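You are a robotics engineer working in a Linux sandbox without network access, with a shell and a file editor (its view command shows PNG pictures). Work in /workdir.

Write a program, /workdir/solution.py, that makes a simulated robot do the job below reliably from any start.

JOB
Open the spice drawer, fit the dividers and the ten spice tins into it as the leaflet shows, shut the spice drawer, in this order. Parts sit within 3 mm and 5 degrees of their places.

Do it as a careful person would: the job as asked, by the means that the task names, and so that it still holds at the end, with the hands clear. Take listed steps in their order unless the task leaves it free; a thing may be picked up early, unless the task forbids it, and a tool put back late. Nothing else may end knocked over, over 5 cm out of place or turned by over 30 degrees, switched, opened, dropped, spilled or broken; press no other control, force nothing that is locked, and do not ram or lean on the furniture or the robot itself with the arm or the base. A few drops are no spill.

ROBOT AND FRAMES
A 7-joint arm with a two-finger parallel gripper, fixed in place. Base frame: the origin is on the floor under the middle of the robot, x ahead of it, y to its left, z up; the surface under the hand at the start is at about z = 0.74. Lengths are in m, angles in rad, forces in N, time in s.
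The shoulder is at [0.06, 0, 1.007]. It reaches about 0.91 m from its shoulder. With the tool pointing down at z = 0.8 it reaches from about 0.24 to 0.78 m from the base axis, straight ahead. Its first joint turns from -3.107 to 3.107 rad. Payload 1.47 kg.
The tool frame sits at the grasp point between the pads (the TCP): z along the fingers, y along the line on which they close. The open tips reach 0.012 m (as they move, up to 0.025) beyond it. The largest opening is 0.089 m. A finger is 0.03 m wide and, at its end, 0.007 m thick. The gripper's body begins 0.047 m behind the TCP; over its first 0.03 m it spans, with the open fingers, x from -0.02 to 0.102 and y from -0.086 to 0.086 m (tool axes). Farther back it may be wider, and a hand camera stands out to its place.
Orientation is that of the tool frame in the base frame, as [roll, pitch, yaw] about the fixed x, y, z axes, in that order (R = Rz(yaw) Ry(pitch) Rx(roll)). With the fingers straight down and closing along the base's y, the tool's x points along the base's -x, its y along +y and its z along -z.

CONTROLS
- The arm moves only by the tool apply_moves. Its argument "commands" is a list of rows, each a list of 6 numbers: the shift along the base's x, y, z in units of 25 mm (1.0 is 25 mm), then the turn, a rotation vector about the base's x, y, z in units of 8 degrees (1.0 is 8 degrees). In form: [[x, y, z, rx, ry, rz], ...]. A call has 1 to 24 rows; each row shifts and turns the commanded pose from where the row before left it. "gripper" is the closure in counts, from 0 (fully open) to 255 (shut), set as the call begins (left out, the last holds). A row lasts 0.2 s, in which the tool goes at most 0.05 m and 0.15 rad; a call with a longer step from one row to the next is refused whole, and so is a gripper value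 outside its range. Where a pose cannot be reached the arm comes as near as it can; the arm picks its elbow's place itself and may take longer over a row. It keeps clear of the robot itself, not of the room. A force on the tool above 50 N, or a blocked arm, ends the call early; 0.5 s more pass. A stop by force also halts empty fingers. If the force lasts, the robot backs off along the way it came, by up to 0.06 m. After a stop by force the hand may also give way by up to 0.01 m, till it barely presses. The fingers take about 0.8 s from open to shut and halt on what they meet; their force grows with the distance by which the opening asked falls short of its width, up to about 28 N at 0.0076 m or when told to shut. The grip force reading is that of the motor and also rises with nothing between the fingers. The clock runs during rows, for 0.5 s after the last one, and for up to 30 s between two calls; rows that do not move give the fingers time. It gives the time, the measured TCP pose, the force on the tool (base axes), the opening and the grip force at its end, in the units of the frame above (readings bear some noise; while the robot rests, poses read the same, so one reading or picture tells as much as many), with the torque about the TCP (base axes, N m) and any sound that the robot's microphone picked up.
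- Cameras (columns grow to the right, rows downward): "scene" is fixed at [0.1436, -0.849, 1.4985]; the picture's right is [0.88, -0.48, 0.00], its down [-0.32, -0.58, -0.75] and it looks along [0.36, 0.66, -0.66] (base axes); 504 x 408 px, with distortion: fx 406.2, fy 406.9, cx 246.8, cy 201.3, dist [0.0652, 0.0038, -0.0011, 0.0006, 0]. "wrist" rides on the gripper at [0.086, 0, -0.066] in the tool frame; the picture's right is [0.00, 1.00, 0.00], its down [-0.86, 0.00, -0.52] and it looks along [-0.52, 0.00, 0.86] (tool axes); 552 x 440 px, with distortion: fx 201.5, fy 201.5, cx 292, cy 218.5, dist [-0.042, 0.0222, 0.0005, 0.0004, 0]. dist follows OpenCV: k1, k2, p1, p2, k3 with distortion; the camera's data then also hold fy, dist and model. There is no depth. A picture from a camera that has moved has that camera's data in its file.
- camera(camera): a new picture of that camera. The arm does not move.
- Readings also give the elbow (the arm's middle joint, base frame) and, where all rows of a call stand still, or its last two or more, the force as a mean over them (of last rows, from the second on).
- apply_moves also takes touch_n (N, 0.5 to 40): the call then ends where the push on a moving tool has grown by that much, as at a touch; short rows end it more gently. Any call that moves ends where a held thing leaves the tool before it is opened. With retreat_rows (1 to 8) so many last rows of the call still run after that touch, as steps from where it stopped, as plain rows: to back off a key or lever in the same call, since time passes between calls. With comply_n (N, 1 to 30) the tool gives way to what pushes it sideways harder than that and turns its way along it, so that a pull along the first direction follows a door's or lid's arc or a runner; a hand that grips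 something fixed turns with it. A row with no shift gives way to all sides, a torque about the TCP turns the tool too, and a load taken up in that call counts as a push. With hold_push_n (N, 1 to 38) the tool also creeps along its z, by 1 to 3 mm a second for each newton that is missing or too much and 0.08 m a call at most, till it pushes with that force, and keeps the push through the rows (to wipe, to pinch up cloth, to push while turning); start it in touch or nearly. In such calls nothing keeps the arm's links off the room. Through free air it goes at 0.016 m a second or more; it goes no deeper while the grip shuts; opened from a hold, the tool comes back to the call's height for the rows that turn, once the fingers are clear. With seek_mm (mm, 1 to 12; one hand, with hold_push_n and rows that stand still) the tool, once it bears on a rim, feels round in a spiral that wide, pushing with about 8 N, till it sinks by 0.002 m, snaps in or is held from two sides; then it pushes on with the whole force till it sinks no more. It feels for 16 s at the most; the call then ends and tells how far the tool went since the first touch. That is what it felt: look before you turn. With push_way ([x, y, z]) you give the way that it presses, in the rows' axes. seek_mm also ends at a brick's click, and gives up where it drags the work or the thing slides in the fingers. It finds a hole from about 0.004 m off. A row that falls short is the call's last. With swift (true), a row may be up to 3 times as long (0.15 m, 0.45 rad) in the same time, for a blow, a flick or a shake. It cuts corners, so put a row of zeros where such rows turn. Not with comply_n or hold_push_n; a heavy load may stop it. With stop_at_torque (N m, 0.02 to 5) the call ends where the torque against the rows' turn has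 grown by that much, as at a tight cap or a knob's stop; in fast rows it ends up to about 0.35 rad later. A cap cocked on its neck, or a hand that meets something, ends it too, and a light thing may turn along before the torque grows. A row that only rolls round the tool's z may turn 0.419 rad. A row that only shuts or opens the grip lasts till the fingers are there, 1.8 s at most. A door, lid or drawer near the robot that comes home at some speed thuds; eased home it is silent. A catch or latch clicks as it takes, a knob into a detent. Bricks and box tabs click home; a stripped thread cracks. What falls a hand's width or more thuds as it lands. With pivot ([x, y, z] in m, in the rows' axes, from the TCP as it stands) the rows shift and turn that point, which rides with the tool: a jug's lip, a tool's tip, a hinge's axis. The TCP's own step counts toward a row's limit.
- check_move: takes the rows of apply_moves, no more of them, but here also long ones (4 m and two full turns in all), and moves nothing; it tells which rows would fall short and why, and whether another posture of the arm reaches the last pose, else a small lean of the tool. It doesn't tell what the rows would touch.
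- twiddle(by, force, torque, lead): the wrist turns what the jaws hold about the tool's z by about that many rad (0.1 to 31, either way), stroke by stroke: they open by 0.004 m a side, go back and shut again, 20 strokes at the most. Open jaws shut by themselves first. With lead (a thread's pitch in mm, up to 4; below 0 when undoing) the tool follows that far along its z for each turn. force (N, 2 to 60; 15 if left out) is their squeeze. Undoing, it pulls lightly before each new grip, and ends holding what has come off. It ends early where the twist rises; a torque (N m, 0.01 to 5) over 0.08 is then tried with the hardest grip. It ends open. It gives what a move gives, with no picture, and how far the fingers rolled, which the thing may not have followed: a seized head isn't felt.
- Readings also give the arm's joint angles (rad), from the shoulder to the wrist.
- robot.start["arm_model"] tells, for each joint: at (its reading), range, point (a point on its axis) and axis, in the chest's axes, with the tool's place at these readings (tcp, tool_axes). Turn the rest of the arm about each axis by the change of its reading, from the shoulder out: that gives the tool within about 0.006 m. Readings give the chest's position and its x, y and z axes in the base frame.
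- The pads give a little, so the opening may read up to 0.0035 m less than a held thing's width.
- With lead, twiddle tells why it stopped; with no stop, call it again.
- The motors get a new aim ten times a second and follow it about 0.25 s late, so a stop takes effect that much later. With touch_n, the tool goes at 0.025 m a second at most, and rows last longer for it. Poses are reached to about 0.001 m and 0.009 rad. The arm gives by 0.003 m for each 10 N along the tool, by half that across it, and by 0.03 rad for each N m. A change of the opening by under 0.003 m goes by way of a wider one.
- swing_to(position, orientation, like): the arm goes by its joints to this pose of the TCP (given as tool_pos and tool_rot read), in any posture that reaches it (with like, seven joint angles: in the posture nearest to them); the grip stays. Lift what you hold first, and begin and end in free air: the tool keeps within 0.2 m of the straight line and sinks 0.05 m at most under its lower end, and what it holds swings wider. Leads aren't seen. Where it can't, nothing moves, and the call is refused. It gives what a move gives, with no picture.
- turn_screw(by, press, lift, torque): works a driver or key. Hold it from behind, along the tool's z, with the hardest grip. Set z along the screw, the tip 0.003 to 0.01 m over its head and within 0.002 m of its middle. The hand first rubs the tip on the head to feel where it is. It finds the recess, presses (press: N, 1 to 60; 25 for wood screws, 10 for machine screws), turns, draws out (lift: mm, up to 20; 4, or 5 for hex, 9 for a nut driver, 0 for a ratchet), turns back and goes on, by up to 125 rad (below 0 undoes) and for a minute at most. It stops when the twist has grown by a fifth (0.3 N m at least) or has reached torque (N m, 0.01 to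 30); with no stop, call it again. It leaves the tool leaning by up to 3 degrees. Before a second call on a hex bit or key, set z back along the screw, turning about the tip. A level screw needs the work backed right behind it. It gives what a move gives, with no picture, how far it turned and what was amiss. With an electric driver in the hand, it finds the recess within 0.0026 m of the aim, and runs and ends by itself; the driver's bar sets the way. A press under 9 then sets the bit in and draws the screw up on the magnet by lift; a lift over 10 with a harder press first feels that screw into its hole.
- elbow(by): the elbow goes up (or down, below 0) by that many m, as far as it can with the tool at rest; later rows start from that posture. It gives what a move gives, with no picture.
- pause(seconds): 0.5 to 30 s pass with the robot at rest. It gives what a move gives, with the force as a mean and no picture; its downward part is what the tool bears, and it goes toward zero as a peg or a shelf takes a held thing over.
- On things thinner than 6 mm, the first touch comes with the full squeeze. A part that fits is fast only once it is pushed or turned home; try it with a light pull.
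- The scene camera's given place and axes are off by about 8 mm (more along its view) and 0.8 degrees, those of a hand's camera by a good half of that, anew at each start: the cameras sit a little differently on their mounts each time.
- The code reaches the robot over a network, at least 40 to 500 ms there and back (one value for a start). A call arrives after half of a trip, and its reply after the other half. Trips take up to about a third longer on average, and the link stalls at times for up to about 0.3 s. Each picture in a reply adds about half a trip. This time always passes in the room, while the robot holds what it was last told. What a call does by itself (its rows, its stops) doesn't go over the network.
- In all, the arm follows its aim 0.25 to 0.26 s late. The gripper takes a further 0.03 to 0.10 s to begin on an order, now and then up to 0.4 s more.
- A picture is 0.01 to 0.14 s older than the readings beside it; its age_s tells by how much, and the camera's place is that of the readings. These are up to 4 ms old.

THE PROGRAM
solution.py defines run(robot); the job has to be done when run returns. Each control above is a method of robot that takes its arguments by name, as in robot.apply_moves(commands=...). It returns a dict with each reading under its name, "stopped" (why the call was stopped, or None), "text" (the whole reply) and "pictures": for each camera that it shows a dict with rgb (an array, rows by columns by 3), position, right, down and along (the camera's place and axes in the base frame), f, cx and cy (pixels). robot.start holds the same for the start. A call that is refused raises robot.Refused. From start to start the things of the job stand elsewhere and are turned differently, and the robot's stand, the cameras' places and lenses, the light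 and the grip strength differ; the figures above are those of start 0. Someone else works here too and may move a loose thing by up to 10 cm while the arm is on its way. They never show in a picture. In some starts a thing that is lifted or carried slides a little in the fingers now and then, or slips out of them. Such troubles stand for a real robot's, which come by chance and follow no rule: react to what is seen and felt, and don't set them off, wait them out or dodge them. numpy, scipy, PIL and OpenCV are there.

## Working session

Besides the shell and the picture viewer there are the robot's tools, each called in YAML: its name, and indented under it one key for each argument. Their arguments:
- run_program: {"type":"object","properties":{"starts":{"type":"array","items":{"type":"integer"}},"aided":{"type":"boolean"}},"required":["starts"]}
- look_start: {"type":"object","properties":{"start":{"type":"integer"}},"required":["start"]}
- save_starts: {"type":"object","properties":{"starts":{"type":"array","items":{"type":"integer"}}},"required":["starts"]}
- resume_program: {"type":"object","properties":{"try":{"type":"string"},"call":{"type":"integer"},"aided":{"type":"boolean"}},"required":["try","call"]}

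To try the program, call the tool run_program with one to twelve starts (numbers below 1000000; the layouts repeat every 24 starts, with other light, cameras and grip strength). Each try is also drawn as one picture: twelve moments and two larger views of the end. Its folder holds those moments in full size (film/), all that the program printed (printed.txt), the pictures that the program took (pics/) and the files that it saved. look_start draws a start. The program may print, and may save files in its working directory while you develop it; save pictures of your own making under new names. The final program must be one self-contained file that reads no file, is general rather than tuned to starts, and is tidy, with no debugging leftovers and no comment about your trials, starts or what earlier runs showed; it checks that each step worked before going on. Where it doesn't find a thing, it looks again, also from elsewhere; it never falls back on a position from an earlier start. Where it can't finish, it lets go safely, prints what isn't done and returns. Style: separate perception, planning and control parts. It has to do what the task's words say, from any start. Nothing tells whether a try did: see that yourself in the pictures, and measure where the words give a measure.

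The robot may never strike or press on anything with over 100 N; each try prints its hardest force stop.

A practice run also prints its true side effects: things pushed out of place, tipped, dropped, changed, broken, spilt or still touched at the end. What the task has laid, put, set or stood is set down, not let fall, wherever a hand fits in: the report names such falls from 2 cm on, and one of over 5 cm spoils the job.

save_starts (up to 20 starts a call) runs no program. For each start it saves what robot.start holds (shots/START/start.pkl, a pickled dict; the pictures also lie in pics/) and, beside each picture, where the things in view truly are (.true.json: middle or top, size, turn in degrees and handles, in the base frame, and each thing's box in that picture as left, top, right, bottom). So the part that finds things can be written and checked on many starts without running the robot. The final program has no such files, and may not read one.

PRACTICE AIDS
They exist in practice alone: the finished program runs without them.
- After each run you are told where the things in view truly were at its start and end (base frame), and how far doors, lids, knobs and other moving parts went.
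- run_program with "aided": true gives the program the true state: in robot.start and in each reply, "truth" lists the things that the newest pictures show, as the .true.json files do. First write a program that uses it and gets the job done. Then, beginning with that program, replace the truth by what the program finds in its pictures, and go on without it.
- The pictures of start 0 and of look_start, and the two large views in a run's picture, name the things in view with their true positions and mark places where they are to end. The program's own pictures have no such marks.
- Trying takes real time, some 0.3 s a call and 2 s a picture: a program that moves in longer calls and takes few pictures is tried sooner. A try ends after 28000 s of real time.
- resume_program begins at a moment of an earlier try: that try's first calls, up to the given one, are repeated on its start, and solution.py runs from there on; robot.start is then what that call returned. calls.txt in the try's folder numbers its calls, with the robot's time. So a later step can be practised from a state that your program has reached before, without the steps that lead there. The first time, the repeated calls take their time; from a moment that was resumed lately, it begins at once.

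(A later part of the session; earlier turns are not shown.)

```bash
cd /workdir && sed -n 1,330p src/c_plan.py
```

```text
# ======================================================================================
# Planning: what is known of the table
# ======================================================================================

@dataclass(eq=False)
class Stray:
    """A divider that is neither in the rack nor fitted."""
    pose: Pose
    length: float
    setbacks: int = 0           # how often it has resisted being taken or pressed home
    stale: bool = False         # whether it may have moved since it was seen

    @property
    def solid(self):
        return divider_solid(self.pose, self.length)


@dataclass
class World:
    cabinet: Pose = None
    slide: float = 0.0
    white: np.ndarray = None                        # the table's colour in the wrist camera
    tins: dict = field(default_factory=dict)        # name: pose
    rack: Pose = None
    racked: dict = field(default_factory=lambda: {0: SHORT, 1: SHORT, 2: SHORT, 3: SHORT, 4: LONG})
    fitted: set = field(default_factory=set)        # indices into divider_places
    strays: list = field(default_factory=list)

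    @property
    def drawer(self):
        return drawer_frame(self.cabinet, self.slide)

    def rack_solids(self):
        if self.rack is None:
            return []
        return [rack_solid(self.rack)] + [divider_solid(rack_slot(self.rack, slot), length) for slot, length in self.racked.items()]

    def fitted_solids(self):
        return [divider_solid(*place) for k, place in enumerate(divider_places(self.drawer)) if k in self.fitted]

    def stray_solids(self, without=()):
        return [stray.solid for stray in self.strays if stray not in without]

    def tin_solids(self, without=()):
        return [tin_solid(pose) for name, pose in self.tins.items() if name not in without]

    def hiders(self, without=()):
        """What may stand between a camera and a part."""
        return furniture_hiders(self.cabinet, self.slide) + self.fitted_solids() + self.stray_solids(without) + self.tin_solids(without)

    def backdrop(self, part):
        """The plain things, and the things whose colours may be taken for those of a fallen divider or tin."""
        rack, *racked = self.rack_solids()
        greys, woods = [rack, *furniture_solids(self.cabinet, self.slide)], racked + self.fitted_solids() + self.stray_solids([part])
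        alike = woods if isinstance(part, Stray) else greys if part in GREY_TINS else []
        return ([table_solid(self.cabinet), *(solid for solid in greys + woods if solid not in alike)],
                alike + surroundings(self.cabinet) + self.tin_solids([part]))

    def obstacles(self, without=()):
        return (furniture_solids(self.cabinet, self.slide) + surroundings(self.cabinet) + self.rack_solids()
                + self.fitted_solids() + self.stray_solids(without) + self.tin_solids(without))

    def solids(self, without=()):
        return self.obstacles(without) + [table_solid(self.cabinet)]

    def in_tray(self, pose):
        x, y, z = self.drawer.local(pose.p)
        return TRAY_X[0] < x < TRAY_X[1] and abs(y) < TRAY_HALF and TRAY_FLOOR < z < CABINET_TOP

    def blocks_tray(self, stray):
        """Whether a loose divider is in or over the tray."""
        x, y, z = self.drawer.local(stray.solid.surface()).T
        return np.any((PANEL_X[0] < x) & (x < TRAY_X[1] + BACK_WALL) & (abs(y) < TRAY_HALF + SIDE_WALL) & (z > TRAY_FLOOR))

    def move_drawer(self, slide):
        def carried(pose):
            return pose.shifted((self.slide - slide) * self.cabinet.R[:, 0]) if self.in_tray(pose) else pose

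        self.tins = {name: carried(pose) for name, pose in self.tins.items()}
        for stray in self.strays:
            stray.pose = carried(stray.pose)
        self.slide = slide

    def opened(self):
        return replace(self, slide=TRAVEL)


def surroundings(cabinet):
    """Room for the leaflet, and for whatever stands beyond the table's ends."""
    spans = [((LEAFLET_FOOT - 0.03, LEAFLET_Y[0], TABLE_Z), (TABLE_X[1], LEAFLET_Y[1], 0.86)),
             ((LEAFLET_FOOT + 0.04, LEAFLET_Y[0], TABLE_Z), (TABLE_X[1], LEAFLET_Y[1], 1.02))]
    spans += [((TABLE_X[0], s * 0.72, TABLE_Z), (TABLE_X[1], s * 0.9, 0.95)) for s in (-1, 1)]
    return [Box.between(cabinet, np.array(low), np.array(high)) for low, high in spans]


class HeightMap:
    """How high things stand around the robot, each widened by a margin."""
    STEP, HALF = 0.002, 1.1

    def __init__(self, solids, margin):
        self.heights = np.full((int(2 * self.HALF / self.STEP),) * 2, TABLE_Z, np.float32)
        for points in sorted((solid.surface(0.1) for solid in solids), key=lambda points: points[:, 2].max()):
            widened = (points[:, None] + circle(margin, 12)[0]).reshape(-1, 3)
            cv2.fillConvexPoly(self.heights, cv2.convexHull(self.cells(widened)), float(points[:, 2].max()))

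    def cells(self, points):
        return np.clip(np.round((points[..., :2] + self.HALF) / self.STEP), 0, len(self.heights) - 1).astype(np.int32)

    def headroom(self, points):
        """The least height of these points over what stands beneath them."""
        cells = self.cells(points)
        return float((points[..., 2] - self.heights[cells[..., 1], cells[..., 0]]).min())


# ======================================================================================
# Planning: reach and ways
# ======================================================================================

def wrist_joints(tool):
    """Where the arm's last axis begins, and the joint before it when that is nearest to the shoulder."""
    axis = tool.R[:, 2]
    root = tool.p - WRIST_TO_TCP * axis
    inward = SHOULDER - root
    return root, root + WRIST_OFFSET * unit(inward - axis * (inward @ axis))


def within_reach(tool):
    return np.linalg.norm(wrist_joints(tool)[1] - SHOULDER) < UPPER_ARM + FOREARM - 0.011


def wrist_is_free(tool):
    """Whether, with the elbow up, the hand stands well out of line with the forearm, on the side that the wrist bends to."""
    line = wrist_joints(tool)[1] - SHOULDER
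    span, aside = np.linalg.norm(line), unit(np.cross(Z, line))
    dip = np.arccos(np.clip((FOREARM ** 2 + span ** 2 - UPPER_ARM ** 2) / (2 * FOREARM * span), -1, 1))
    beneath = turn((dip + np.pi / 2) * aside) @ unit(line)
    return tool.R[:, 2] @ beneath + 0.6 * abs(tool.R[:, 2] @ aside) > 0.38


def drawn_in(tool):
    """The pose, moved towards the robot as far as its reach demands."""
    while not within_reach(tool) and np.linalg.norm((tool.p - SHOULDER)[:2]) > 0.3:
        tool = tool.shifted(-0.003 * heading(bearing(tool.p)))
    return tool


@lru_cache(maxsize=None)
def hand_points(opening):
    """Points on the hand in the tool's frame, closer together on the fingers."""
    return np.vstack([solid.surface(0.004 if k < 4 else 0.007) for k, solid in enumerate(hand_solids(Pose.upright(0, 0), opening))])


@lru_cache(maxsize=None)
def pad_points(opening):
    return np.vstack([solid.surface(0.004) for solid in finger_solids(Pose.upright(0, 0), opening)[:2]])


def arm_points(tool, opening):
    """Points on the hand, and on the underside of the wrist and the forearm."""
    root, joint = wrist_joints(tool)
    spine = lines([(tool.world((0, 0, -0.17)), root), (root, joint), (joint, (joint + SHOULDER) / 2)], 0.025)[0]
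    under = np.vstack([circle(0.055 * np.cos(a), 12)[0] - 0.055 * np.sin(a) * Z for a in (0, 0.7, 1.3)])
    return np.vstack([tool.world(hand_points(round(opening, 3))), (spine[:, None] + under).reshape(-1, 3)])


def hand_angles(tool):
    """The yaw along which the hand's camera faces, and the hand's lean as a rotation vector."""
    lean = turn_onto(-Z, tool.R[:, 2])
    facing = -(turn(-lean) @ tool.R)[:, 0]
    return np.arctan2(facing[1], facing[0]), lean


def twist(tool):
    """About what the arm's last joint reads; it is 0 where the camera faces the shoulder."""
    return wrap(bearing(tool.p) - hand_angles(tool)[0] - np.pi)


def suits_arm(tool, most_twist=1.9):
    """Whether the arm can take up this pose, and lift a part from it."""
    return abs(twist(tool)) < most_twist and within_reach(tool) and within_reach(tool.shifted(0.03 * Z)) and wrist_is_free(tool)


def way_between(start, goal, stride):
    """Poses from start to goal, turning the way that keeps the last joint within its range."""
    (yaw, lean), (_, last_lean) = hand_angles(start), hand_angles(goal)
    swing = wrap(bearing(goal.p) - bearing(start.p)) - (twist(goal) - twist(start))
    count = max(1, np.linalg.norm(goal.p - start.p) / stride, (abs(swing) + np.linalg.norm(last_lean - lean)) / 0.14)
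    shares = np.linspace(0, 1, int(np.ceil(count)) + 1)[1:]
    return [Pose(start.p + s * (goal.p - start.p), turn(lean + s * (last_lean - lean)) @ hand_pose(start.p, yaw + s * swing).R)
            for s in shares]


def sagging(held):
    """Points on a held solid in the tool's frame, both where it was gripped and where it may have slid to."""
    return np.vstack([held.surface(), held.surface() + 0.012 * Z])


def plan_route(start, goal, opening, obstacles, load=np.zeros((0, 3))):
    """Up, across and down, no higher than the hand and its load (points in the tool's frame) need."""
    level = max(start.p[2], goal.p[2])
    if np.linalg.norm((goal.p - start.p)[:2]) > 0.012 or np.linalg.norm(turn_vector(goal.R @ start.R.T)) > 0.1:
        heights = HeightMap(obstacles, 0.018)
        across = [start.at_height(level), *way_between(start.at_height(level), goal.at_height(level), 0.015)]
        room = min(heights.headroom(np.vstack([arm_points(tool, opening), tool.world(load)])) for tool in across)
        level += max(0.0, 0.012 - room)
    return [drawn_in(tool) for tool in (start.at_height(level), goal.at_height(level), goal)]


def viewpoints_round(point, obstacles, spin=0.0):
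    """The hand's poses for seeing a point from its left, from beyond it and from its right, high enough to miss what may have fallen there."""
    heights, yaws = HeightMap(obstacles, 0.02), bearing(point) + np.pi + spin + np.radians([-85, 0, 85])
    tools = [viewpoint(point - 0.05 * heading(yaw) + 0.17 * Z, yaw) for yaw in yaws]
    return [drawn_in(tool.shifted(max(0.075 - heights.headroom(arm_points(tool, FULL_OPENING)), 0) * Z)) for tool in tools]


def search_points(world, near):
    """Where to look for a lost part: first near a point, then at the rack and the drawer, then all over the table."""
    likely = [world.rack.at_height(RACK_TOP).p, *world.drawer.world([(0.06, y, TRAY_FLOOR) for y in (0.1, -0.1)])]
    spread = [world.cabinet.world((x, y, TRAY_FLOOR)) for x, y in product((-0.17, 0.06), np.linspace(-0.5, 0.5, 5))]
    return [near] + [point for points in (likely, spread) for point in sorted(points, key=lambda point: np.linalg.norm(point - near))]


def viewpoint(point, yaw):
    """The hand at a point, leant outward and drawn in if it is out of reach."""
    tools = [hand_pose(point, yaw, lean) for lean in (0, 0.15, 0.3)]
    return next(filter(within_reach, tools), drawn_in(tools[-1]))


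# ======================================================================================
# Planning: grasps and places
# ======================================================================================

TIN_OPENING, TIN_RELEASE, HANDLE_OPENING = 0.064, 0.0505, 0.036
DIVIDER_OPENING, DIVIDER_RELEASE, FLAT_OPENING, LEDGE_OPENING = 0.028, 0.018, 0.052, 0.032
CELL_GRIP, TABLE_GRIP, DIVIDER_GRIP, SHALLOW_GRIP = 0.0125, 0.024, 0.021, 0.015   # how far the fingertips reach below a part's top
HOVER = 0.06
LEAN_RANGE = (-0.45, 1.02)      # of the hand over a surface, from camera lowest to camera uppermost
MOST_TILT = 0.38                # from which a tin that is let go safely comes to stand


def first_clear(candidates, opening, obstacles):
    """The first of these tool poses that can be reached from above, with ample room beside and beneath it if possible."""
    candidates = list(filter(suits_arm, candidates))
    for margin in (0.012, 0.006, 0.003) if candidates else ():
        heights = HeightMap(obstacles, margin)
        for tool in candidates:
            if heights.headroom(arm_points(tool, opening)) > min(margin, 0.008):
                return tool
    return None


def has_way(tool, opening, solids, room=0.001):
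    """Whether the hand can come to a pose along its own axis, however closely it passes the solids."""
    return suits_arm(tool, 2.5) and within_reach(backed_off(tool, HOVER)) and all(
        keeps_off(arm_points(backed_off(tool, by), opening), solids, least) for by, least in ((0, room), (HOVER, 0.005), (0.012, room), (0.03, room)))


def pinch(top, yaw, lean, depth, width, roll=0.0):
    """The tool whose pads close on a part to a depth below a point on its top, leant about the closing axis."""
    tool = hand_pose(top, yaw, lean, yaw + np.pi).nudged((0, 0, 0, roll, 0, 0))
    return tool.shifted(-depth / 2 * Z - (tip_reach(width) - depth / 2) * tool.R[:, 2])


def yaws_about(point):
    """Yaws for the hand, those that twist the wrist least first."""
    return [bearing(point) + np.pi + angle for angle in sorted(np.radians(np.arange(-105, 106, 7.5)), key=abs)]


def is_upright(pose):
    return pose.R[2, 2] > 0.999


def upright_tin_grasp(world, name):
    """A grasp with which a tin can be set into a cell, or taken from one."""
    top = world.tins[name].p + TIN_HEIGHT / 2 * Z
    if not is_upright(world.tins[name]):
        return None
    if world.in_tray(world.tins[name]):
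        return pinch(top, world.cabinet.yaw + np.pi, 0, CELL_GRIP, 2 * TIN_RADIUS)
    return first_clear([pinch(top, yaw, 0, CELL_GRIP, 2 * TIN_RADIUS) for yaw in yaws_about(top)], TIN_OPENING, world.obstacles([name]))


def any_tin_grasp(world, name):
    """A grasp for moving an upright tin about the table, leant no more than it takes to reach it."""
    if not is_upright(world.tins[name]):
        return None
    top, obstacles = world.tins[name].p + TIN_HEIGHT / 2 * Z, world.obstacles([name])
    postures = product(np.radians([0, 10, -10, 20, -20, 30, -30, 37, 44, 51, 58]), np.radians([0, 7, -7, 13, -13]))
    for lean, roll in sorted(postures, key=lambda pair: abs(pair[0]) + 3.5 * abs(pair[1])):
        grasp = first_clear([pinch(top, yaw, lean, depth, 2 * TIN_RADIUS, roll) for depth in (TABLE_GRIP, CELL_GRIP)
                             for yaw in yaws_about(top)], TIN_OPENING, obstacles)
        if grasp is not None:
            return grasp
    return None


def handle_grasp(cabinet, slide):
    """Leant forward to clear the cabinet's top; off to one side and leant sideways, so that the wrist stays bent."""
    across = cabinet.local(SHOULDER)[1]
    side = 1 if across < 0 else -1
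    point = drawer_frame(cabinet, slide).world((0, side * np.clip(0.11 - abs(across), 0, 0.08), HANDLE_Z))
    tool = hand_pose(point, cabinet.yaw - side * np.pi / 2, 0.45, cabinet.yaw)
    return tool.nudged((0, 0, 0, 0, -0.35, 0)).nudged((0, 0, -0.012, 0, 0, 0))


def drawer_sweep(cabinet):
    """The room that the drawer, and the fingers on its handle, pass through."""
    fingers = cabinet.local(handle_grasp(cabinet, 0).p)[1]
    spans = [((PANEL_X[0] - TRAVEL, -PANEL_HALF, TABLE_Z), (PANEL_X[1], PANEL_HALF, PANEL_Z[1])),
             ((-TRAVEL - HANDLE_RADIUS, -HANDLE_HALF - HANDLE_RADIUS, TABLE_Z), (0, HANDLE_HALF + HANDLE_RADIUS, PANEL_Z[1])),
             ((-TRAVEL - 0.075, fingers - 0.025, TABLE_Z), (0, fingers + 0.025, PANEL_Z[1]))]
    return [Box.between(cabinet, np.array(low), np.array(high)) for low, high in spans]


def blocks_drawer(cabinet, points, margin=0.007):
    return not keeps_off(points, drawer_sweep(cabinet), margin)


def tins_to_move(world):
    """The tins that block the drawer or that an upright hand cannot take beside the open drawer, nearest first."""
    names = [name for name, pose in world.tins.items()
             if blocks_drawer(world.cabinet, tin_solid(pose).surface()) or upright_tin_grasp(world.opened(), name) is None]
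    return sorted(names, key=lambda name: np.linalg.norm(world.tins[name].p - SHOULDER))


def parking_places(world, name):
    """Free places for a tin within easy reach: roomy ones first, and among them the near ones."""
    spots = Plane(world.cabinet.at_height(TABLE_Z + TIN_HEIGHT / 2), (TABLE_X[0] + 0.045, 0.2),
                  (TABLE_Y[0] + 0.055, TABLE_Y[1] - 0.055), 0.01).points.reshape(-1, 3)
```

```bash
cd /workdir && sed -n 330,610p src/c_plan.py
```

```text
                  (TABLE_Y[0] + 0.055, TABLE_Y[1] - 0.055), 0.01).points.reshape(-1, 3)
    fixed = np.min([solid.distance(spots) for solid in drawer_sweep(world.cabinet) + world.opened().obstacles(world.tins)], 0)
    loose = np.min([np.ones(len(spots))] + [solid.distance(spots) for solid in world.tin_solids([name])], 0)
    room = np.minimum(fixed, loose)
    reach = np.linalg.norm((spots - SHOULDER)[:, :2], axis=1)
    cost = np.linalg.norm(spots - world.tins[name].p, axis=1) + 40 * np.maximum(0.05 - room, 0)
    usable = np.flatnonzero((room > 0.036) & (reach < 0.675) & (reach > 0.33))
    return [Pose.upright(*spots[k]) for k in usable[np.argsort(cost[usable])]]


def righting_lean(axis):
    """How far the hand has to lean, its camera uppermost, till a held tin with this axis in the tool's frame is upright."""
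    return wrap(np.arctan2(axis[0], -axis[2]) - 0.35) + 0.35


def resting_tilts(held):
    """Tilts at which a held tin may be let go: one from which it comes to stand, if the hand leans far enough, and one to lie."""
    lean = righting_lean(held.R[:, 2])
    standing, lying = (lean - np.clip(lean - rest, *LEAN_RANGE) for rest in (0, np.copysign(np.pi / 2, lean)))
    return [standing, lying] if abs(standing) < MOST_TILT else [lying]


def can_be_righted(pose, obstacles):
    """Whether the hand can take a tin that lies here from the side of its lid."""
    return has_way(pinch(pose.p + 0.012 * Z, np.arctan2(-pose.R[1, 2], -pose.R[0, 2]), -0.45, 0.024, 2 * TIN_RADIUS), TIN_OPENING, obstacles)


def plan_parking(world, name, held, taken):
    """The tool pose at which to set a held tin down on the table, away from places found taken; held is the tin in the tool's frame."""
    obstacles = world.obstacles([name]) + taken
    places = [place for place in parking_places(world, name) if clearance(place.p, taken) > 0.05]
    for tilt, place in product(resting_tilts(held), places[:40] + places[40::12][:60]):
        height = TABLE_Z + abs(np.cos(tilt)) * TIN_HEIGHT / 2 + abs(np.sin(tilt)) * TIN_RADIUS
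        poses = [Pose.upright(*place.p[:2], height, yaw).nudged((0, 0, 0, 0, -tilt, 0)) for yaw in yaws_about(place.p)]
        tool = first_clear([pose @ held.inverse() for pose in poses if abs(tilt) < MOST_TILT or can_be_righted(pose, obstacles)],
                           TIN_RELEASE, obstacles)
        if tool is not None and upright_tin_grasp(replace(world.opened(), tins={**world.tins, name: place}), name):
            return tool
    return None


def divider_grasp(pose, length, obstacles, depths=(DIVIDER_GRIP, SHALLOW_GRIP)):
    """From above. A short divider is taken by its half away from the camera, as the long one will cross its middle."""
    offsets = (0, GUIDE_PITCH) if length == LONG else (0.031, 0.024, 0.036)
    yaws = sorted((pose.yaw, pose.yaw + np.pi), key=lambda yaw: abs(twist(hand_pose(pose.p, yaw))))
    for depth, lean in product(depths, np.radians([0, 7, 14])):
        grasp = first_clear([pinch(pose.p + HIGH / 2 * Z + offset * heading(yaw), yaw, lean, depth, THICK)
                             for yaw in yaws for offset in offsets], DIVIDER_OPENING, obstacles)
        if grasp is not None:
            return grasp
    return None


def racked_grasp(world, slot, **options):
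    others = replace(world, racked={k: length for k, length in world.racked.items() if k != slot})
    return divider_grasp(rack_slot(world.rack, slot), world.racked[slot], others.obstacles(), **options)


def standing_pose(pose):
    """The pose of a divider that stands about upright, set straight on the floor beneath it; else None."""
    if abs(pose.R[2, 0]) > 0.11 or pose.R[2, 2] < 0.97:
        return None
    foot = pose.p[2] - HIGH / 2
    floors = {TABLE_Z: 0.004, RACK_FLOOR: 0.004, TRAY_FLOOR: 0.004, CABINET_TOP: 0.008}
    floor = next((floor for floor, within in floors.items() if abs(floor - foot) < within), foot)
    return Pose.upright(*pose.p[:2], floor + HIGH / 2, pose.yaw)


def stray_grasp(world, stray):
    """The usual grasp on a loose divider, if that stands upright and has not resisted it."""
    pose = standing_pose(stray.pose)
    if pose is None or stray.setbacks > 1:
        return None
    return divider_grasp(pose, stray.length, world.obstacles([stray]))


def rack_grasp(rack):
    """The tool on the pair of ribs in the rack's middle."""
    yaw = min((rack.yaw, rack.yaw + np.pi), key=lambda yaw: abs(twist(hand_pose(rack.p, yaw))))
    return pinch(rack.p + (RACK_TOP - rack.p[2]) * Z, yaw, 0, 0.008, RIB_PAIR)


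def rack_places(world, clear_of=()):
    """Free places for the rack beside the open drawer, the nearest first, each with the allowance for missing it."""
    moves = product(np.arange(-8, 9) / 100, np.arange(-6, 15) / 100, np.radians([0, 12, -12, 24, -24]))
    shape = world.rack.local(np.vstack([solid.surface(0.012) for solid in world.rack_solids()]))
    staying = surroundings(world.cabinet) + world.tin_solids()
    for x, y, yaw in sorted(moves, key=lambda move: np.hypot(*move[:2]) + 0.1 * abs(move[2])):
        place, slack = world.rack @ Pose.upright(x, y, 0, yaw), 0.006 if any((x, y, yaw)) else 0.0
        points = place.world(shape)
        on_table = world.cabinet.local(points[points[:, 2] < RACK_FLOOR])[:, 0].min() > TABLE_X[0] + 0.01
        if (keeps_off(points, clear_of, 0.04) and not blocks_drawer(world.cabinet, points, 0.005 + 1.5 * slack)
                and (not slack or on_table and keeps_off(points, staying, 0.01))):
            yield place, slack


def plan_rack_place(world):
    """The nearest place at which the rack clears the drawer and leaves every divider within grasp, or None."""
    for place, slack in rack_places(world):
        if all(racked_grasp(replace(world.opened(), rack=place @ Pose.upright(0, np.sign(slot - 2) * slack), tins={}), slot,
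                            depths=[DIVIDER_GRIP]) for slot in (4, 0, 3, 1)):
            return place
    return None


def plan_rack_retreat(world, stray):
    """A place for the rack that gives room to a divider close beside it, or None."""
    if keeps_off(stray.solid.surface(0.005), world.rack_solids(), 0.02) or np.all(np.abs(world.rack.local(stray.pose.p)[:2]) < RACK_HALF):
        return None
    if not keeps_off(arm_points(rack_grasp(world.rack), RIB_PAIR + 0.011), world.stray_solids(), 0.003):
        return None
    return next((place for place, _ in rack_places(world, [stray.solid]) if suits_arm(rack_grasp(place))), None)


# ======================================================================================
# Planning: parts that have fallen
# ======================================================================================

RANDOM = np.random.default_rng(0)
AJAR = 0.02                         # how far the drawer stays open when it is pushed in to make room
JUT, LEDGE_GRIP = 0.016, 0.016      # how far a divider juts out from the drawer's front, and how much of it is then gripped


@dataclass
class Grasp:
    tool: Pose
    opening: float
    width: float        # of what comes between the pads
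    cost: float


def sits_in(pose, place):
    """Whether a divider stands in the guides of a place, at whatever depth."""
    ends = place.local(pose.world([(-SHORT / 2, 0, 0), (0, 0, 0), (SHORT / 2, 0, 0)]))
    return pose.R[2, 2] > 0.99 and np.abs(ends[:, 1]).max() < 0.003 and abs(ends[1, 0]) < 0.009 and ends[:, 2].max() < HIGH / 2


def variations(*sizes, count):
    """Rows of random numbers up to these sizes, of either sign; many of them are zero."""
    return RANDOM.uniform(-1, 1, (count, len(sizes))) * (RANDOM.random((count, len(sizes))) < 0.6) * sizes


def grasps_on_divider(solid):
    """Grasps across a divider's thickness from either edge, and across its height from either face."""
    for entry, closing, width, cost in ((Z, Y, THICK, 0.0), (-Z, Y, THICK, 1.5), (Y, Z, HIGH, 0.3), (-Y, Z, HIGH, 0.3)):
        side = solid.pose @ Pose(entry * solid.half, np.column_stack([np.cross(entry, closing), closing, -entry]))
        depth, sizes, openings = ((0.019, (solid.half[0] + 0.003, 0.005, 0.009, 0.5, 0.8), (0.014, 0.02, 0.028)) if width == THICK else
                                  (0.002, (solid.half[0] - 0.008, 0.003, 0, 0.2, 0.8), (0.046, 0.05, 0.056)))
        for along, aside, shallow, roll, pitch in variations(*sizes, count=4000 if side.R[2, 2] < -0.05 else 0):
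            frame = side.nudged((along, aside, 0, 0, 0, RANDOM.integers(2) * np.pi)).nudged((0, 0, 0, roll, pitch, 0))
            if pitch > -0.35:
                yield Grasp(backed_off(frame, tip_reach(width) - depth + abs(shallow)), RANDOM.choice(openings), width,
                            cost + np.abs([along, aside, shallow, roll, pitch]) @ (5, 20, 50, 1.5, 1))


def grasps_on_tin(solid):
    """Grasps across a tin's girth; those after which it can be stood up at once cost less."""
    axis = solid.pose.R[:, 2]
    free_yaw = 0.3 / max(np.hypot(*axis[:2]), 0.1)
    for along, aside, shallow, roll, lean, skew in variations(0.028, 0.006, 0.007, 0.25, 1.0, free_yaw, count=6000):
        yaw = np.arctan2(axis[1], axis[0]) + RANDOM.integers(2) * np.pi + skew
        frame = hand_pose(solid.pose.p + (along + 0.005) * axis, yaw, lean, yaw + np.pi).nudged((0, aside, 0, roll, 0, 0))
        needed = righting_lean(axis @ frame.R)
        tilt = abs(needed - np.clip(needed, *LEAN_RANGE))
        cost = 3 * tilt if tilt < MOST_TILT - 0.05 else 2 + abs(abs(needed) - np.pi / 2)
        yield Grasp(backed_off(frame, tip_reach(2 * TIN_RADIUS) - 0.012 + abs(shallow)), RANDOM.choice((0.052, 0.057, 0.066)), 2 * TIN_RADIUS,
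                    cost + np.abs([along, aside, shallow, roll, axis @ frame.R[:, 1]]) @ (25, 20, 50, 2, 2))


def clear_grasps(grasps, solid, obstacles, chance=0.0):
    """Those grasps on a part that the hand has a way to and room to shut in: but for some chance, the cheap, upright and roomy ones first."""
    grasps = [grasp for grasp in grasps if grasp.tool.R[2, 2] < -0.55]
    if not grasps:
        return
    obstacles = sorted(obstacles, key=lambda other: other.distance(solid.pose.p))
    near = [solid] + [other for other in obstacles if other.distance(solid.pose.p) < solid.half.max() + 0.06]
    rooms = clearance(np.array([grasp.tool.world(pad_points(grasp.opening)) for grasp in grasps]), near).min(1)
    costs = [grasp.cost + 2 * grasp.tool.R[2, 2] + 0.1 * abs(twist(grasp.tool)) + chance * RANDOM.random() for grasp in grasps]
    for k in np.argsort(costs - 250 * np.minimum(rooms, 0.006)):
        tool, opening, width = grasps[k].tool, grasps[k].opening, grasps[k].width
        if rooms[k] > 0.001 and keeps_off(tool.world(hand_points(width)), obstacles, 0.0) and has_way(tool, opening, [solid, *obstacles]):
            yield grasps[k]


def plan_grasp(solid, obstacles, setbacks=0):
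    """A good grasp on a divider or tin however it lies, or None; the more setbacks there were, the more it is varied."""
    grasps = (grasps_on_tin if isinstance(solid, Cylinder) else grasps_on_divider)(solid)
    return next(clear_grasps(grasps, solid, obstacles, 2.0 * setbacks), None)


def is_cramped_by_drawer(world, stray):
    """Whether a divider lies flat beside the drawer, which can pass over it, and could be gripped but for that."""
    points = stray.solid.surface()
    return (points[:, 2].max() < TABLE_Z + THICK + 0.003 and blocks_drawer(world.cabinet, points, 0.05)
            and plan_grasp(stray.solid, replace(world, slide=AJAR).solids([stray])) is not None)


def pushes_on(solid, way):
    """Poses of the shut fingertips just behind a part, from which they can push it along a level way."""
    points, across = solid.surface(0.005), np.cross(Z, way)
    behind = points[(solid.distance(points - 0.004 * way) > 0.002) & (solid.distance(points - 0.003 * Z) < 0.001)]
    for aside, lean in variations(1, 0.6, count=800 if len(behind) else 0):
        point, quarters = RANDOM.choice(behind), RANDOM.integers(4)
        deep, wide = np.roll((0.015, 0.007), quarters)
        tips = point - (deep + 0.005) * way + aside * (wide - 0.002) * across - 0.004 * Z
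        tool = hand_pose(tips, np.arctan2(way[1], way[0]) + quarters * np.pi / 2, lean, RANDOM.integers(4) * np.pi / 4 + solid.pose.yaw)
        yield Grasp(backed_off(tool, tip_reach(0)), 0.0, 0.0, 20 * abs((point - solid.pose.p) @ across) + 15 * (point[2] - TABLE_Z) + 0.3 * abs(aside))


def plan_push(solid, obstacles):
    """A start and a stroke for shifting a cramped part, if possible unhindered and to where it can be gripped; both None if there is none."""
    points, longest = solid.surface(0.005), solid.pose.R[:, solid.half.argmax()]
    obstacles = sorted(obstacles, key=lambda other: other.distance(solid.pose.p))

    def hindered(stroke):
        swept = points + np.linspace(0, 1, 12)[:, None, None] * stroke
        return any(other.distance(swept).min() < min(other.distance(points).min(), 0) - 0.002 for other in obstacles)

    pushes = []
    for length, quarters in product((0.025, 0.05), (0, 2, 1, 3)):
        way = heading(np.arctan2(longest[1], longest[0]) + quarters * np.pi / 2)
        starts = islice(clear_grasps(pushes_on(solid, way), solid, obstacles), 100)
        start = next((push for push in starts if all(has_way(push.tool.shifted(gone * way), 0.0, obstacles, 0.0025)
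                                                     for gone in np.arange(length + 0.005, -0.006, -0.01))), None)
        if start is not None:
            free = not hindered(length * way)
            if free and plan_grasp(solid.shifted(length * way), obstacles):
                return start, (length + 0.005) * way
            pushes.append((free + RANDOM.random(), (start, (length + 0.005) * way)))
    return max(pushes, default=(0, (None, None)), key=lambda pair: pair[0])[1]


def squared_up(held, width):
    """A part's pose in the tool's frame once the pads have centred it and turned it parallel to them."""
    if width > HIGH:
        return Pose(held.p * (1, 0, 1), turn(-righting_lean(held.R[:, 2]) * Y) @ np.diag([-1.0, 1.0, -1.0]))
    across = held.R[:, np.abs(held.R[1]).argmax()]
    pads, swing = (tip_reach(width) - 0.006) * Z, turn(turn_onto(across, np.sign(across[1]) * Y))
    return Pose((pads + swing @ (held.p - pads)) * (1, 0, 1), swing @ held.R)


def abreast(cabinet, limit):
    """The y in the cabinet's frame that is nearest to the robot, within a limit."""
    return float(np.clip(cabinet.local(SHOULDER)[1], -limit, limit))


def ledge_place(world, length, held):
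    """A divider that is held flat, laid along the top of the drawer's front with its upper edge jutting over the tray."""
    normal = -np.sign(held.R[2, 1]) * Z
    middle = (PANEL_X[1] + JUT - HIGH / 2, abreast(world.cabinet, PANEL_HALF - length / 2), PANEL_Z[1] + THICK / 2)
    return world.drawer @ Pose(np.array(middle), np.column_stack([np.cross(normal, X), normal, X]))


def ledge_grasp(world, place):
    """The tool that reaches back over the tray for that jutting edge; its lower finger lifts the edge a little before the pads pinch it."""
    corner = world.drawer.world((PANEL_X[0], world.drawer.local(place.p)[1], PANEL_Z[1]))
    tools = [hand_pose(corner, world.cabinet.yaw + side * np.pi / 2, np.radians(55), world.cabinet.yaw + np.pi) for side in (1, -1)]
    tool, lifted, pinching = min(tools, key=lambda tool: abs(twist(tool))), np.radians(8), 0.013
    edge = (np.ptp(PANEL_X) + JUT) * world.drawer.R @ (np.cos(lifted), 0, np.sin(lifted))
    return tool.shifted(edge).nudged((0, np.sign(tool.R[2, 1]) * pinching / 2, LEDGE_GRIP - tip_reach(pinching), 0, 0, 0))


def resting_place(world, length, held):
    """A free place on the cabinet's top at which to let go of a held divider: upright if it is held so, else so that it lies down."""
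    if abs(held.R[2, 1]) > abs(held.R[2, 2]):
        rolls = -np.sign(held.R[2, 1]) * np.pi / 2 * np.array([1, -1])
    else:
        rolls = np.full(2, 0.0 if held.R[2, 2] < 0 else np.pi - 0.6)
    for x in (0.065, 0.1, 0.135):
        middle = np.array([x, abreast(world.cabinet, CABINET_HALF - length / 2), CABINET_TOP + max(HIGH * abs(np.cos(rolls[0])), THICK) / 2])
        places = [world.cabinet @ Pose(middle, turn(roll * Y) @ turn(side * np.pi / 2 * Z)) for roll, side in zip(rolls, (1, -1))]
        if clearance(places[0].p, world.stray_solids()) > 0.03:
            break
    return min(places, key=lambda place: abs(twist(place @ held.inverse())))
```

```bash
cd /workdir && sed -n 1,380p src/b_see.py
```

```text
# ======================================================================================
# Perception: pictures
# ======================================================================================

class Camera:
    """A camera's error on its mount: a shift and a turn in its own axes."""

    def __init__(self):
        self.error = np.zeros(6)


class View:
    """One picture. A wrist picture also knows the tool's pose and where the hand blocks the sight."""

    def __init__(self, picture, camera, on_tool=None, opening=0.0):
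        self.rgb = np.asarray(picture["rgb"], np.float32)
        self.camera = camera
        self.given = Pose(np.array(picture["position"], float),
                          Rotation.from_matrix(np.column_stack(
                              [picture[k] for k in ("right", "down", "along")])).as_matrix())
        self.focal = np.array([picture["f"], picture.get("fy", picture["f"])], float)
        self.centre = np.array([picture["cx"], picture["cy"]], float)
        self.dist = np.array(picture.get("dist", np.zeros(5)), float)
        self.tool = None if on_tool is None else self.given @ on_tool.inverse()
        self.usable = np.zeros(self.rgb.shape[:2], np.uint8)
        self.usable[3:-3, 3:-3] = 1
        if self.tool is not None:
            self.mask_hand(opening)

    def mask_hand(self, opening):
        hand = np.zeros_like(self.usable)
        for solid in finger_solids(self.tool, opening):
            outline = cv2.convexHull(self.project(solid.corners()).astype(np.float32))
            cv2.fillConvexPoly(hand, np.round(outline).astype(np.int32), 1)
        hand[int(self.project(self.tool.world(BODY_RIM))[1]):] = 1
        margin = 7 if self.camera.error.any() else 21
        self.usable[cv2.dilate(hand, np.ones((margin, margin), np.uint8)) > 0] = 0

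    def mixed(self, matrix):
        """The same view with its colour channels mixed."""
        other = copy(self)
        other.rgb = self.rgb @ matrix.astype(np.float32)
        return other

    def pose(self, error=None):
        return self.given.nudged(self.camera.error if error is None else error)

    @property
    def eye(self):
        return self.pose().p

    def project(self, points, error=None):
        q = self.pose(error).local(points)
        x, y = np.moveaxis(q[..., :2] / np.maximum(q[..., 2:], 1e-3), -1, 0)
        r2 = np.minimum(x * x + y * y, 5.0)
        k1, k2, p1, p2, k3 = self.dist
        radial = 1 + r2 * (k1 + r2 * (k2 + r2 * k3))
        bent = np.stack([x * radial + 2 * p1 * x * y + p2 * (r2 + 2 * x * x),
                         y * radial + 2 * p2 * x * y + p1 * (r2 + 2 * y * y)], -1)
        return np.clip(bent * self.focal + self.centre, -1e4, 1e4)

    def rays(self):
        """The direction in which each pixel looks, row by row."""
        pixels = np.indices(self.usable.shape, np.float32)[::-1].reshape(2, -1).T
        flat = cv2.undistortPoints(((pixels - self.centre) / self.focal)[:, None], np.eye(3), self.dist)[:, 0]
        return unit(np.column_stack([flat, np.ones(len(flat))])) @ self.pose().R.T

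    def pixel_numbers(self, points):
        columns, rows = np.round(self.project(points)).astype(int).T
        return np.ravel_multi_index((rows, columns), self.usable.shape, mode="clip")

    def sees(self, points, solids=()):
        """Which of these points are in the picture and hidden neither by the hand nor by the solids."""
        points = np.asarray(points, float)
        flat, eye = points.reshape(-1, 3), self.eye
        seen = (self.usable.flat[self.pixel_numbers(flat)] > 0) & (self.pose().local(flat)[:, 2] > 0.01)
        for solid in solids:
            seen[seen] = ~solid.hides(eye, flat[seen])
        return seen.reshape(points.shape[:-1])

    def pick(self, pixels):
        pixels = np.asarray(pixels, np.float32)
        grid = pixels.reshape(-1, pixels.shape[-2], 2)
        values = cv2.remap(self.rgb, grid, None, cv2.INTER_CUBIC, borderMode=cv2.BORDER_REPLICATE)
        return values.reshape(pixels.shape[:-1] + (3,))

    def colours(self, points):
        return self.pick(self.project(points))


class Plane:
    """A grid on the xy plane of a frame, onto which pictures are rectified."""

    def __init__(self, frame, x_range, y_range, step):
        self.frame, self.step = frame, step
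        x, y = np.meshgrid(np.arange(*x_range, step), np.arange(*y_range, step))
        self.points = frame.world(np.stack([x, y, np.zeros_like(x)], -1))

    def edge_field(self, view, solids=(), faint=0.02):
        """Edge directions as doubled angles (complex, of size 0 to 1), and where the view sees the plane."""
        seen = view.sees(self.points, solids)
        image = np.log(cv2.GaussianBlur(np.maximum(view.colours(self.points), 0), (0, 0), 0.8) + 25)
        slope = (cv2.Sobel(image, -1, 1, 0) + 1j * cv2.Sobel(image, -1, 0, 1)) / 8
        directions = (slope ** 2).sum(-1) / ((np.abs(slope) ** 2).sum(-1) + faint ** 2)
        return directions * seen, seen

    def stamp(self, offsets, weights):
        """A correlation kernel with these weights at these xy offsets."""
        half = int(np.abs(offsets).max() / self.step) + 2
        kernel = np.zeros((2 * half + 1,) * 2, np.asarray(weights).dtype)
        columns, rows = (np.round(offsets[:, :2] / self.step).astype(int) + half).T
        np.add.at(kernel, (rows, columns), weights)
        return kernel / len(offsets)

    def mean_over(self, image, offsets):
        """At each grid point, the mean of the image over a pattern of offsets."""
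        return correlate(image, self.stamp(offsets, np.ones(len(offsets))))

    def agreement(self, directions, offsets, normals):
        """At each grid point, how well the edges there follow an outline with these normal angles."""
        kernel = self.stamp(offsets, np.exp(2j * normals))
        return correlate(directions.real, kernel.real) + correlate(directions.imag, kernel.imag)

    def best_pose(self, yaws, score_turned):
        """The frame on the floor, and its score, at which a pattern turned by R scores best."""
        best = (None, -np.inf)
        for yaw in yaws:
            score = score_turned(turn((yaw - self.frame.yaw) * Z))
            if score.max() > best[1]:
                best = (Pose.upright(*self.points.reshape(-1, 3)[score.argmax()][:2], 0, yaw), float(score.max()))
        return best

    def peaks(self, score, apart, least):
        """Local maxima as (score, point), the best first."""
        tops = (score == ndimage.maximum_filter(score, int(2 * apart / self.step) + 1)) & (score > least)
        return sorted(zip(score[tops], self.points[tops]), key=lambda peak: -peak[0])


def correlate(image, kernel):
    return cv2.filter2D(image.astype(np.float32), -1, kernel.astype(np.float32), borderType=cv2.BORDER_CONSTANT)


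def circle(radius, count=48):
    angles = np.arange(count) * 2 * np.pi / count
    return radius * np.column_stack([np.cos(angles), np.sin(angles), 0 * angles]), angles


def disc(radius):
    return np.vstack([circle(radius * share, count)[0] for share, count in ((0.35, 8), (0.7, 16), (1, 24))])


# ======================================================================================
# Perception: fitting models to edges
# ======================================================================================

def lines(segments, step):
    """Points along segments, each with its segment's direction."""
    points, tangents = [], []
    for start, end in np.asarray(segments, float):
        count = max(2, int(np.linalg.norm(end - start) / step + 0.01))
        points.append(start + np.outer((np.arange(count) + 0.5) / count, end - start))
        tangents.append(np.tile(unit(end - start), (count, 1)))
    return np.vstack(points), np.vstack(tangents)


def find_edges(view, pixels, normals, reach):
    """For each pixel, the offset along its normal of the best edge within reach, and whether there is one."""
    offsets = np.arange(-reach - 1, reach + 1.01, 0.25)
    along = normals[:, None, ::-1] * (-1, 1)
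    ladder = pixels[:, None] + offsets[None, :, None] * normals[:, None]
    profile = np.mean([view.pick(ladder + k * along) for k in (-1.2, 0, 1.2)], 0)
    slope = 4 * np.linalg.norm(ndimage.gaussian_filter1d(profile, 2.5, axis=1, order=1, mode="nearest"), axis=2)
    before, here, after = slope[:, 2:-4], slope[:, 3:-3], slope[:, 4:-2]
    merit = np.where((here >= before) & (here > after), np.sqrt(here), 0) * np.exp(-0.5 * (offsets[3:-3] / reach) ** 2)
    best = np.arange(len(pixels)), merit.argmax(1)
    a, b, c = before[best], here[best], after[best]
    found = (merit[best] > 0) & (b > 1.5 + 0.02 * np.abs(profile).mean((1, 2)))
    return offsets[3:-3][best[1]] + 0.25 * np.clip(0.5 * (a - c) / (a - 2 * b + c - 1e-9), -1, 1), found


@dataclass
class Fit:
    values: np.ndarray
    support: float      # share of the model's visible outline that lies on an edge
    count: int          # visible points on the outline


def fit_edges(views, outline, start, spread, reaches, solids=lambda values, view: (), camera=None):
    """Adjust a model's values, within about their spread, till its outline lies on the views' edges.

    outline(values, view) gives points and tangents; solids(values, view) gives what may hide them.
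    With a camera, that camera's error on its mount is adjusted along with the values.
    """
    size = len(start)
    x, prior, spread = np.array(start, float), np.array(start, float), np.array(spread, float)
    if camera is not None:
        x, prior, spread = np.r_[x, camera.error], np.r_[prior, np.zeros(6)], np.r_[spread, [0.004] * 3, [0.008] * 3]
    marks, count = [], 0

    def misses(x):
        error = None if camera is None else x[size:]
        return np.concatenate([((view.project(outline(x[:size], view)[0][index], error) - edge) * normal).sum(1)
                               for view, index, edge, normal in marks])

    for reach in reaches:
        marks, count = [], 0
        for view in views:
            points, tangents = outline(x[:size], view)
            pixels = view.project(points)
            along = view.project(points + 1e-3 * tangents) - pixels
            index = np.flatnonzero(view.sees(points, solids(x[:size], view)) & (np.linalg.norm(along, axis=1) > 0.05))
            if len(index):
                normals = unit(along[index])[:, ::-1] * (-1, 1)
                offsets, found = find_edges(view, pixels[index], normals, reach)
                marks.append((view, index[found], (pixels[index] + offsets[:, None] * normals)[found], normals[found]))
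                count += len(index)
        if sum(len(mark[1]) for mark in marks) < 2 * len(x):
            return Fit(x[:size], 0.0, count)
        miss = misses(x)
        slopes = np.column_stack([(misses(x + 1e-4 * step) - miss) / 1e-4 for step in np.eye(len(x))])
        step = np.zeros(len(x))
        for _ in range(8):
            weighted = slopes.T / (1 + ((miss + slopes @ step) / max(0.25 * reach, 0.4)) ** 2)
            step = -np.linalg.solve(weighted @ slopes + np.diag(spread ** -2), weighted @ miss + (x - prior) / spread ** 2)
        x = x + step
        if camera is not None:
            camera.error = x[size:]
    return Fit(x[:size], float((np.abs(misses(x)) < 0.9).sum() / count), count)


def fit_pose(views, guess, outline, spread, reaches, solids=(), own_solid=None):
    """Fit a rigid thing. outline(eye) is in its own frame; spread covers its shift and turn, 0 meaning held fixed."""
    free = np.flatnonzero(spread)
    shapes = {view: outline(guess.local(view.eye)) for view in views}

    def pose(values):
        return guess.nudged(np.bincount(free, values, 6))

    def placed(values, view):
        at, (points, tangents) = pose(values), shapes[view]
        return at.world(points), tangents @ at.R.T

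    def hiding(values, view):
        return [*solids, own_solid(pose(values))] if own_solid else solids

    fit = fit_edges(views, placed, np.zeros(len(free)), np.asarray(spread)[free], reaches, hiding)
    return pose(fit.values), fit


def fit_held(view, guess, outline, own_solid=None, edge_on=False):
    """Where a part sits in the fingers now: it may have slid along them or swung about the closing axis.

    A part that is seen edge on shows neither, and is fitted only sideways and lengthwise.
    """
    spread = (0.003, 0.001, 0, 0, 0, 0.004) if edge_on else (0.003, 0.001, 0.004, 0.004, 0.03, 0.004)
    fits = [fit_pose([view], guess.shifted(slid * view.tool.R[:, 2]), outline, spread, (6, 4, 3, 2), own_solid=own_solid)
            for slid in ((0,) if edge_on else (0, 0.004, 0.008, 0.012))]
    return max(fits, key=lambda pair: pair[1].support + 0.03 * (pair is fits[0]) - np.linalg.norm(turn_vector(guess.R.T @ pair[0].R)))


def best_of(fits, margin=0.05):
    """Of several (value, fit) pairs the first, unless another is better by a margin."""
    return max(fits, key=lambda pair: pair[1].support + margin * (pair is fits[0]))


def rod_outline(start, end, radius, eye):
    """The two lines along which a round rod is seen against its background."""
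    start, end = np.array(start, float), np.array(end, float)
    axis = unit(end - start)
    towards = (eye - start) - axis * (axis @ (eye - start))
    cosine = min(radius / (np.linalg.norm(towards) + 1e-9), 1.0)
    sides = [radius * (cosine * unit(towards) + s * np.sqrt(1 - cosine ** 2) * np.cross(axis, unit(towards))) for s in (-1, 1)]
    return [(start + side, end + side) for side in sides]


def rectangle(x_range, half_width, z):
    corners = [(x_range[0], -half_width, z), (x_range[0], half_width, z), (x_range[1], half_width, z), (x_range[1], -half_width, z)]
    return [(corners[k - 1], corners[k]) for k in range(4)]


# ======================================================================================
# Perception: the cabinet and its drawer
# ======================================================================================

def search_cabinet(views, near=None):
    """Find the cabinet's dark top, anywhere within reach or near a guess. Gives its frame and a score up to 1."""
    middle, half_depth = np.mean(CABINET_X), np.ptp(CABINET_X) / 2
    if near is None:
        plane = Plane(Pose.upright(0, 0, CABINET_TOP), (-1.1, 1.2), (-1.15, 1.15), 0.007)
        yaws = np.radians(np.arange(0, 180, 3))
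    else:
        plane = Plane(Pose.upright(*near.world((middle, 0, CABINET_TOP))), (-0.34, 0.34), (-0.34, 0.34), 0.004)
        yaws = near.yaw + np.radians(np.arange(-9, 9.1, 1.5))
    directions, dark, sightings = 0j, 0.0, 1e-6
    for view in views:
        edges, seen = plane.edge_field(view)
        directions, sightings = directions + edges, sightings + seen
        dark += seen & (view.colours(plane.points).mean(-1) < 0.62 * np.percentile(view.rgb.mean(-1), 75))
    directions, dark = ndimage.gaussian_filter(directions / sightings, 1.0) * 1.3, dark / sightings
    distance = np.hypot(plane.points[..., 0], plane.points[..., 1])
    rim, tangents = lines(rectangle((-half_depth, half_depth), CABINET_HALF, 0), plane.step)
    inside = np.array(list(product(np.linspace(-0.85, 0.85, 9) * half_depth, np.linspace(-0.9, 0.9, 17) * CABINET_HALF, [0])))

    def score_turned(R):
        along = tangents @ R.T
        rimmed = plane.agreement(directions, rim @ R.T, np.arctan2(along[:, 1], along[:, 0]) + np.pi / 2)
        return rimmed * plane.mean_over(dark, inside @ R.T) * ((distance > 0.45) & (distance < 1.0))

    top, score = plane.best_pose(yaws, score_turned)
    away = top.yaw if heading(top.yaw) @ top.p > 0 else top.yaw + np.pi
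    return Pose.upright(*(top.p - middle * heading(away)), away), score


def furniture_outline(slide, eye):
    """Clear edges of the cabinet and of the drawer, in the cabinet's frame."""
    fixed = rectangle(CABINET_X, CABINET_HALF, CABINET_TOP)
    fixed.append(rectangle(CABINET_X, PANEL_HALF, CABINET_TOP - BOARD)[1])
    eye = eye + slide * X
    moving = rod_outline((0, 0.012 - HANDLE_HALF, HANDLE_Z), (0, HANDLE_HALF - 0.012, HANDLE_Z), HANDLE_RADIUS, eye)
    for s in (-1, 1):
        moving += rod_outline((0.01, s * HANDLE_HALF, HANDLE_Z), (PANEL_X[0] - 0.006, s * HANDLE_HALF, HANDLE_Z), HANDLE_RADIUS, eye)
    if slide > TRAVEL / 2:
        moving += rectangle(PANEL_X, PANEL_HALF, PANEL_Z[1])
        for x, half in ((TRAY_X[1], TRAY_HALF), (TRAY_X[1] + BACK_WALL, TRAY_HALF + SIDE_WALL)):
            moving += [edge for k, edge in enumerate(rectangle((TRAY_X[0], x), half, TRAY_TOP)) if k != 1]
    return np.array(fixed), np.array(moving) - slide * X


def furniture_edges(cabinet, slide, view):
    points, tangents = lines(np.vstack(furniture_outline(slide, cabinet.local(view.eye))), 0.005)
    return cabinet.world(points), tangents @ cabinet.R.T


def furniture_hiders(cabinet, slide):
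    case, _, *drawer = furniture_solids(cabinet, slide)
    return [case, *drawer[:6]]


def calibrate(shut_views, open_views, cabinet, slide, reaches, solids=()):
    """Fit the cabinet's frame, the drawer's slide and the wrist camera's mount to views from several sides."""
    def state(values, view):
        return Pose.upright(values[0], values[1], 0, values[2]), values[3] if view in open_views else 0.0

    views = [*shut_views, *open_views]
    fit = fit_edges(views, lambda values, view: furniture_edges(*state(values, view), view),
                    [*cabinet.p[:2], cabinet.yaw, slide], [0.02, 0.02, 0.05, 0.01], reaches,
                    lambda values, view: [*furniture_hiders(*state(values, view)), *solids], views[0].camera)
    return state(fit.values, None)[0], fit.values[3], fit


def fit_cabinet(views, guess):
    """Calibrate on the shut cabinet from a guess and from four starts round it, as an edge is easily taken for its neighbour."""
    camera, fits = views[0].camera, []
    for x, y in ((0, 0), (0.012, 0), (-0.012, 0), (0, 0.012), (0, -0.012)):
        cabinet, _, fit = calibrate(views, [], guess @ Pose.upright(x, y), 0.0, (10, 7, 5, 4, 3, 2, 2))
        fits.append(((cabinet, camera.error), fit))
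        camera.error = np.zeros(6)
    (cabinet, camera.error), fit = best_of(fits, 0.015)
    return cabinet, fit


def measure_slide(view, cabinet, slide, solids=(), reaches=(5, 3, 2)):
    """How far the drawer stands out, given a guess within a few millimetres."""
    def outline(values, view):
        points, tangents = lines(furniture_outline(slide, cabinet.local(view.eye))[1], 0.005)
        across = np.abs(tangents[:, 1]) > 0.9
        return cabinet.world(points[across] + (slide - values[0]) * X), tangents[across] @ cabinet.R.T

    fit = fit_edges([view], outline, [slide], [0.01], reaches,
                    lambda values, view: [*furniture_hiders(cabinet, values[0]), *solids])
    return fit.values[0], fit


def locate_drawer(view, cabinet, slide, solids):
    """How far the drawer stands out: about as far as expected, unless the view plainly shows it elsewhere; None if it shows neither."""
    value, fit = best_of([measure_slide(view, cabinet, slide + more, solids) for more in (0, -0.006, -0.012)])
    if fit.support < 0.9:
        fits = [measure_slide(view, cabinet, guess, solids) for guess in np.linspace(0, TRAVEL, 30)]
        elsewhere, other = max(fits, key=lambda pair: pair[1].support * pair[1].count)
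```

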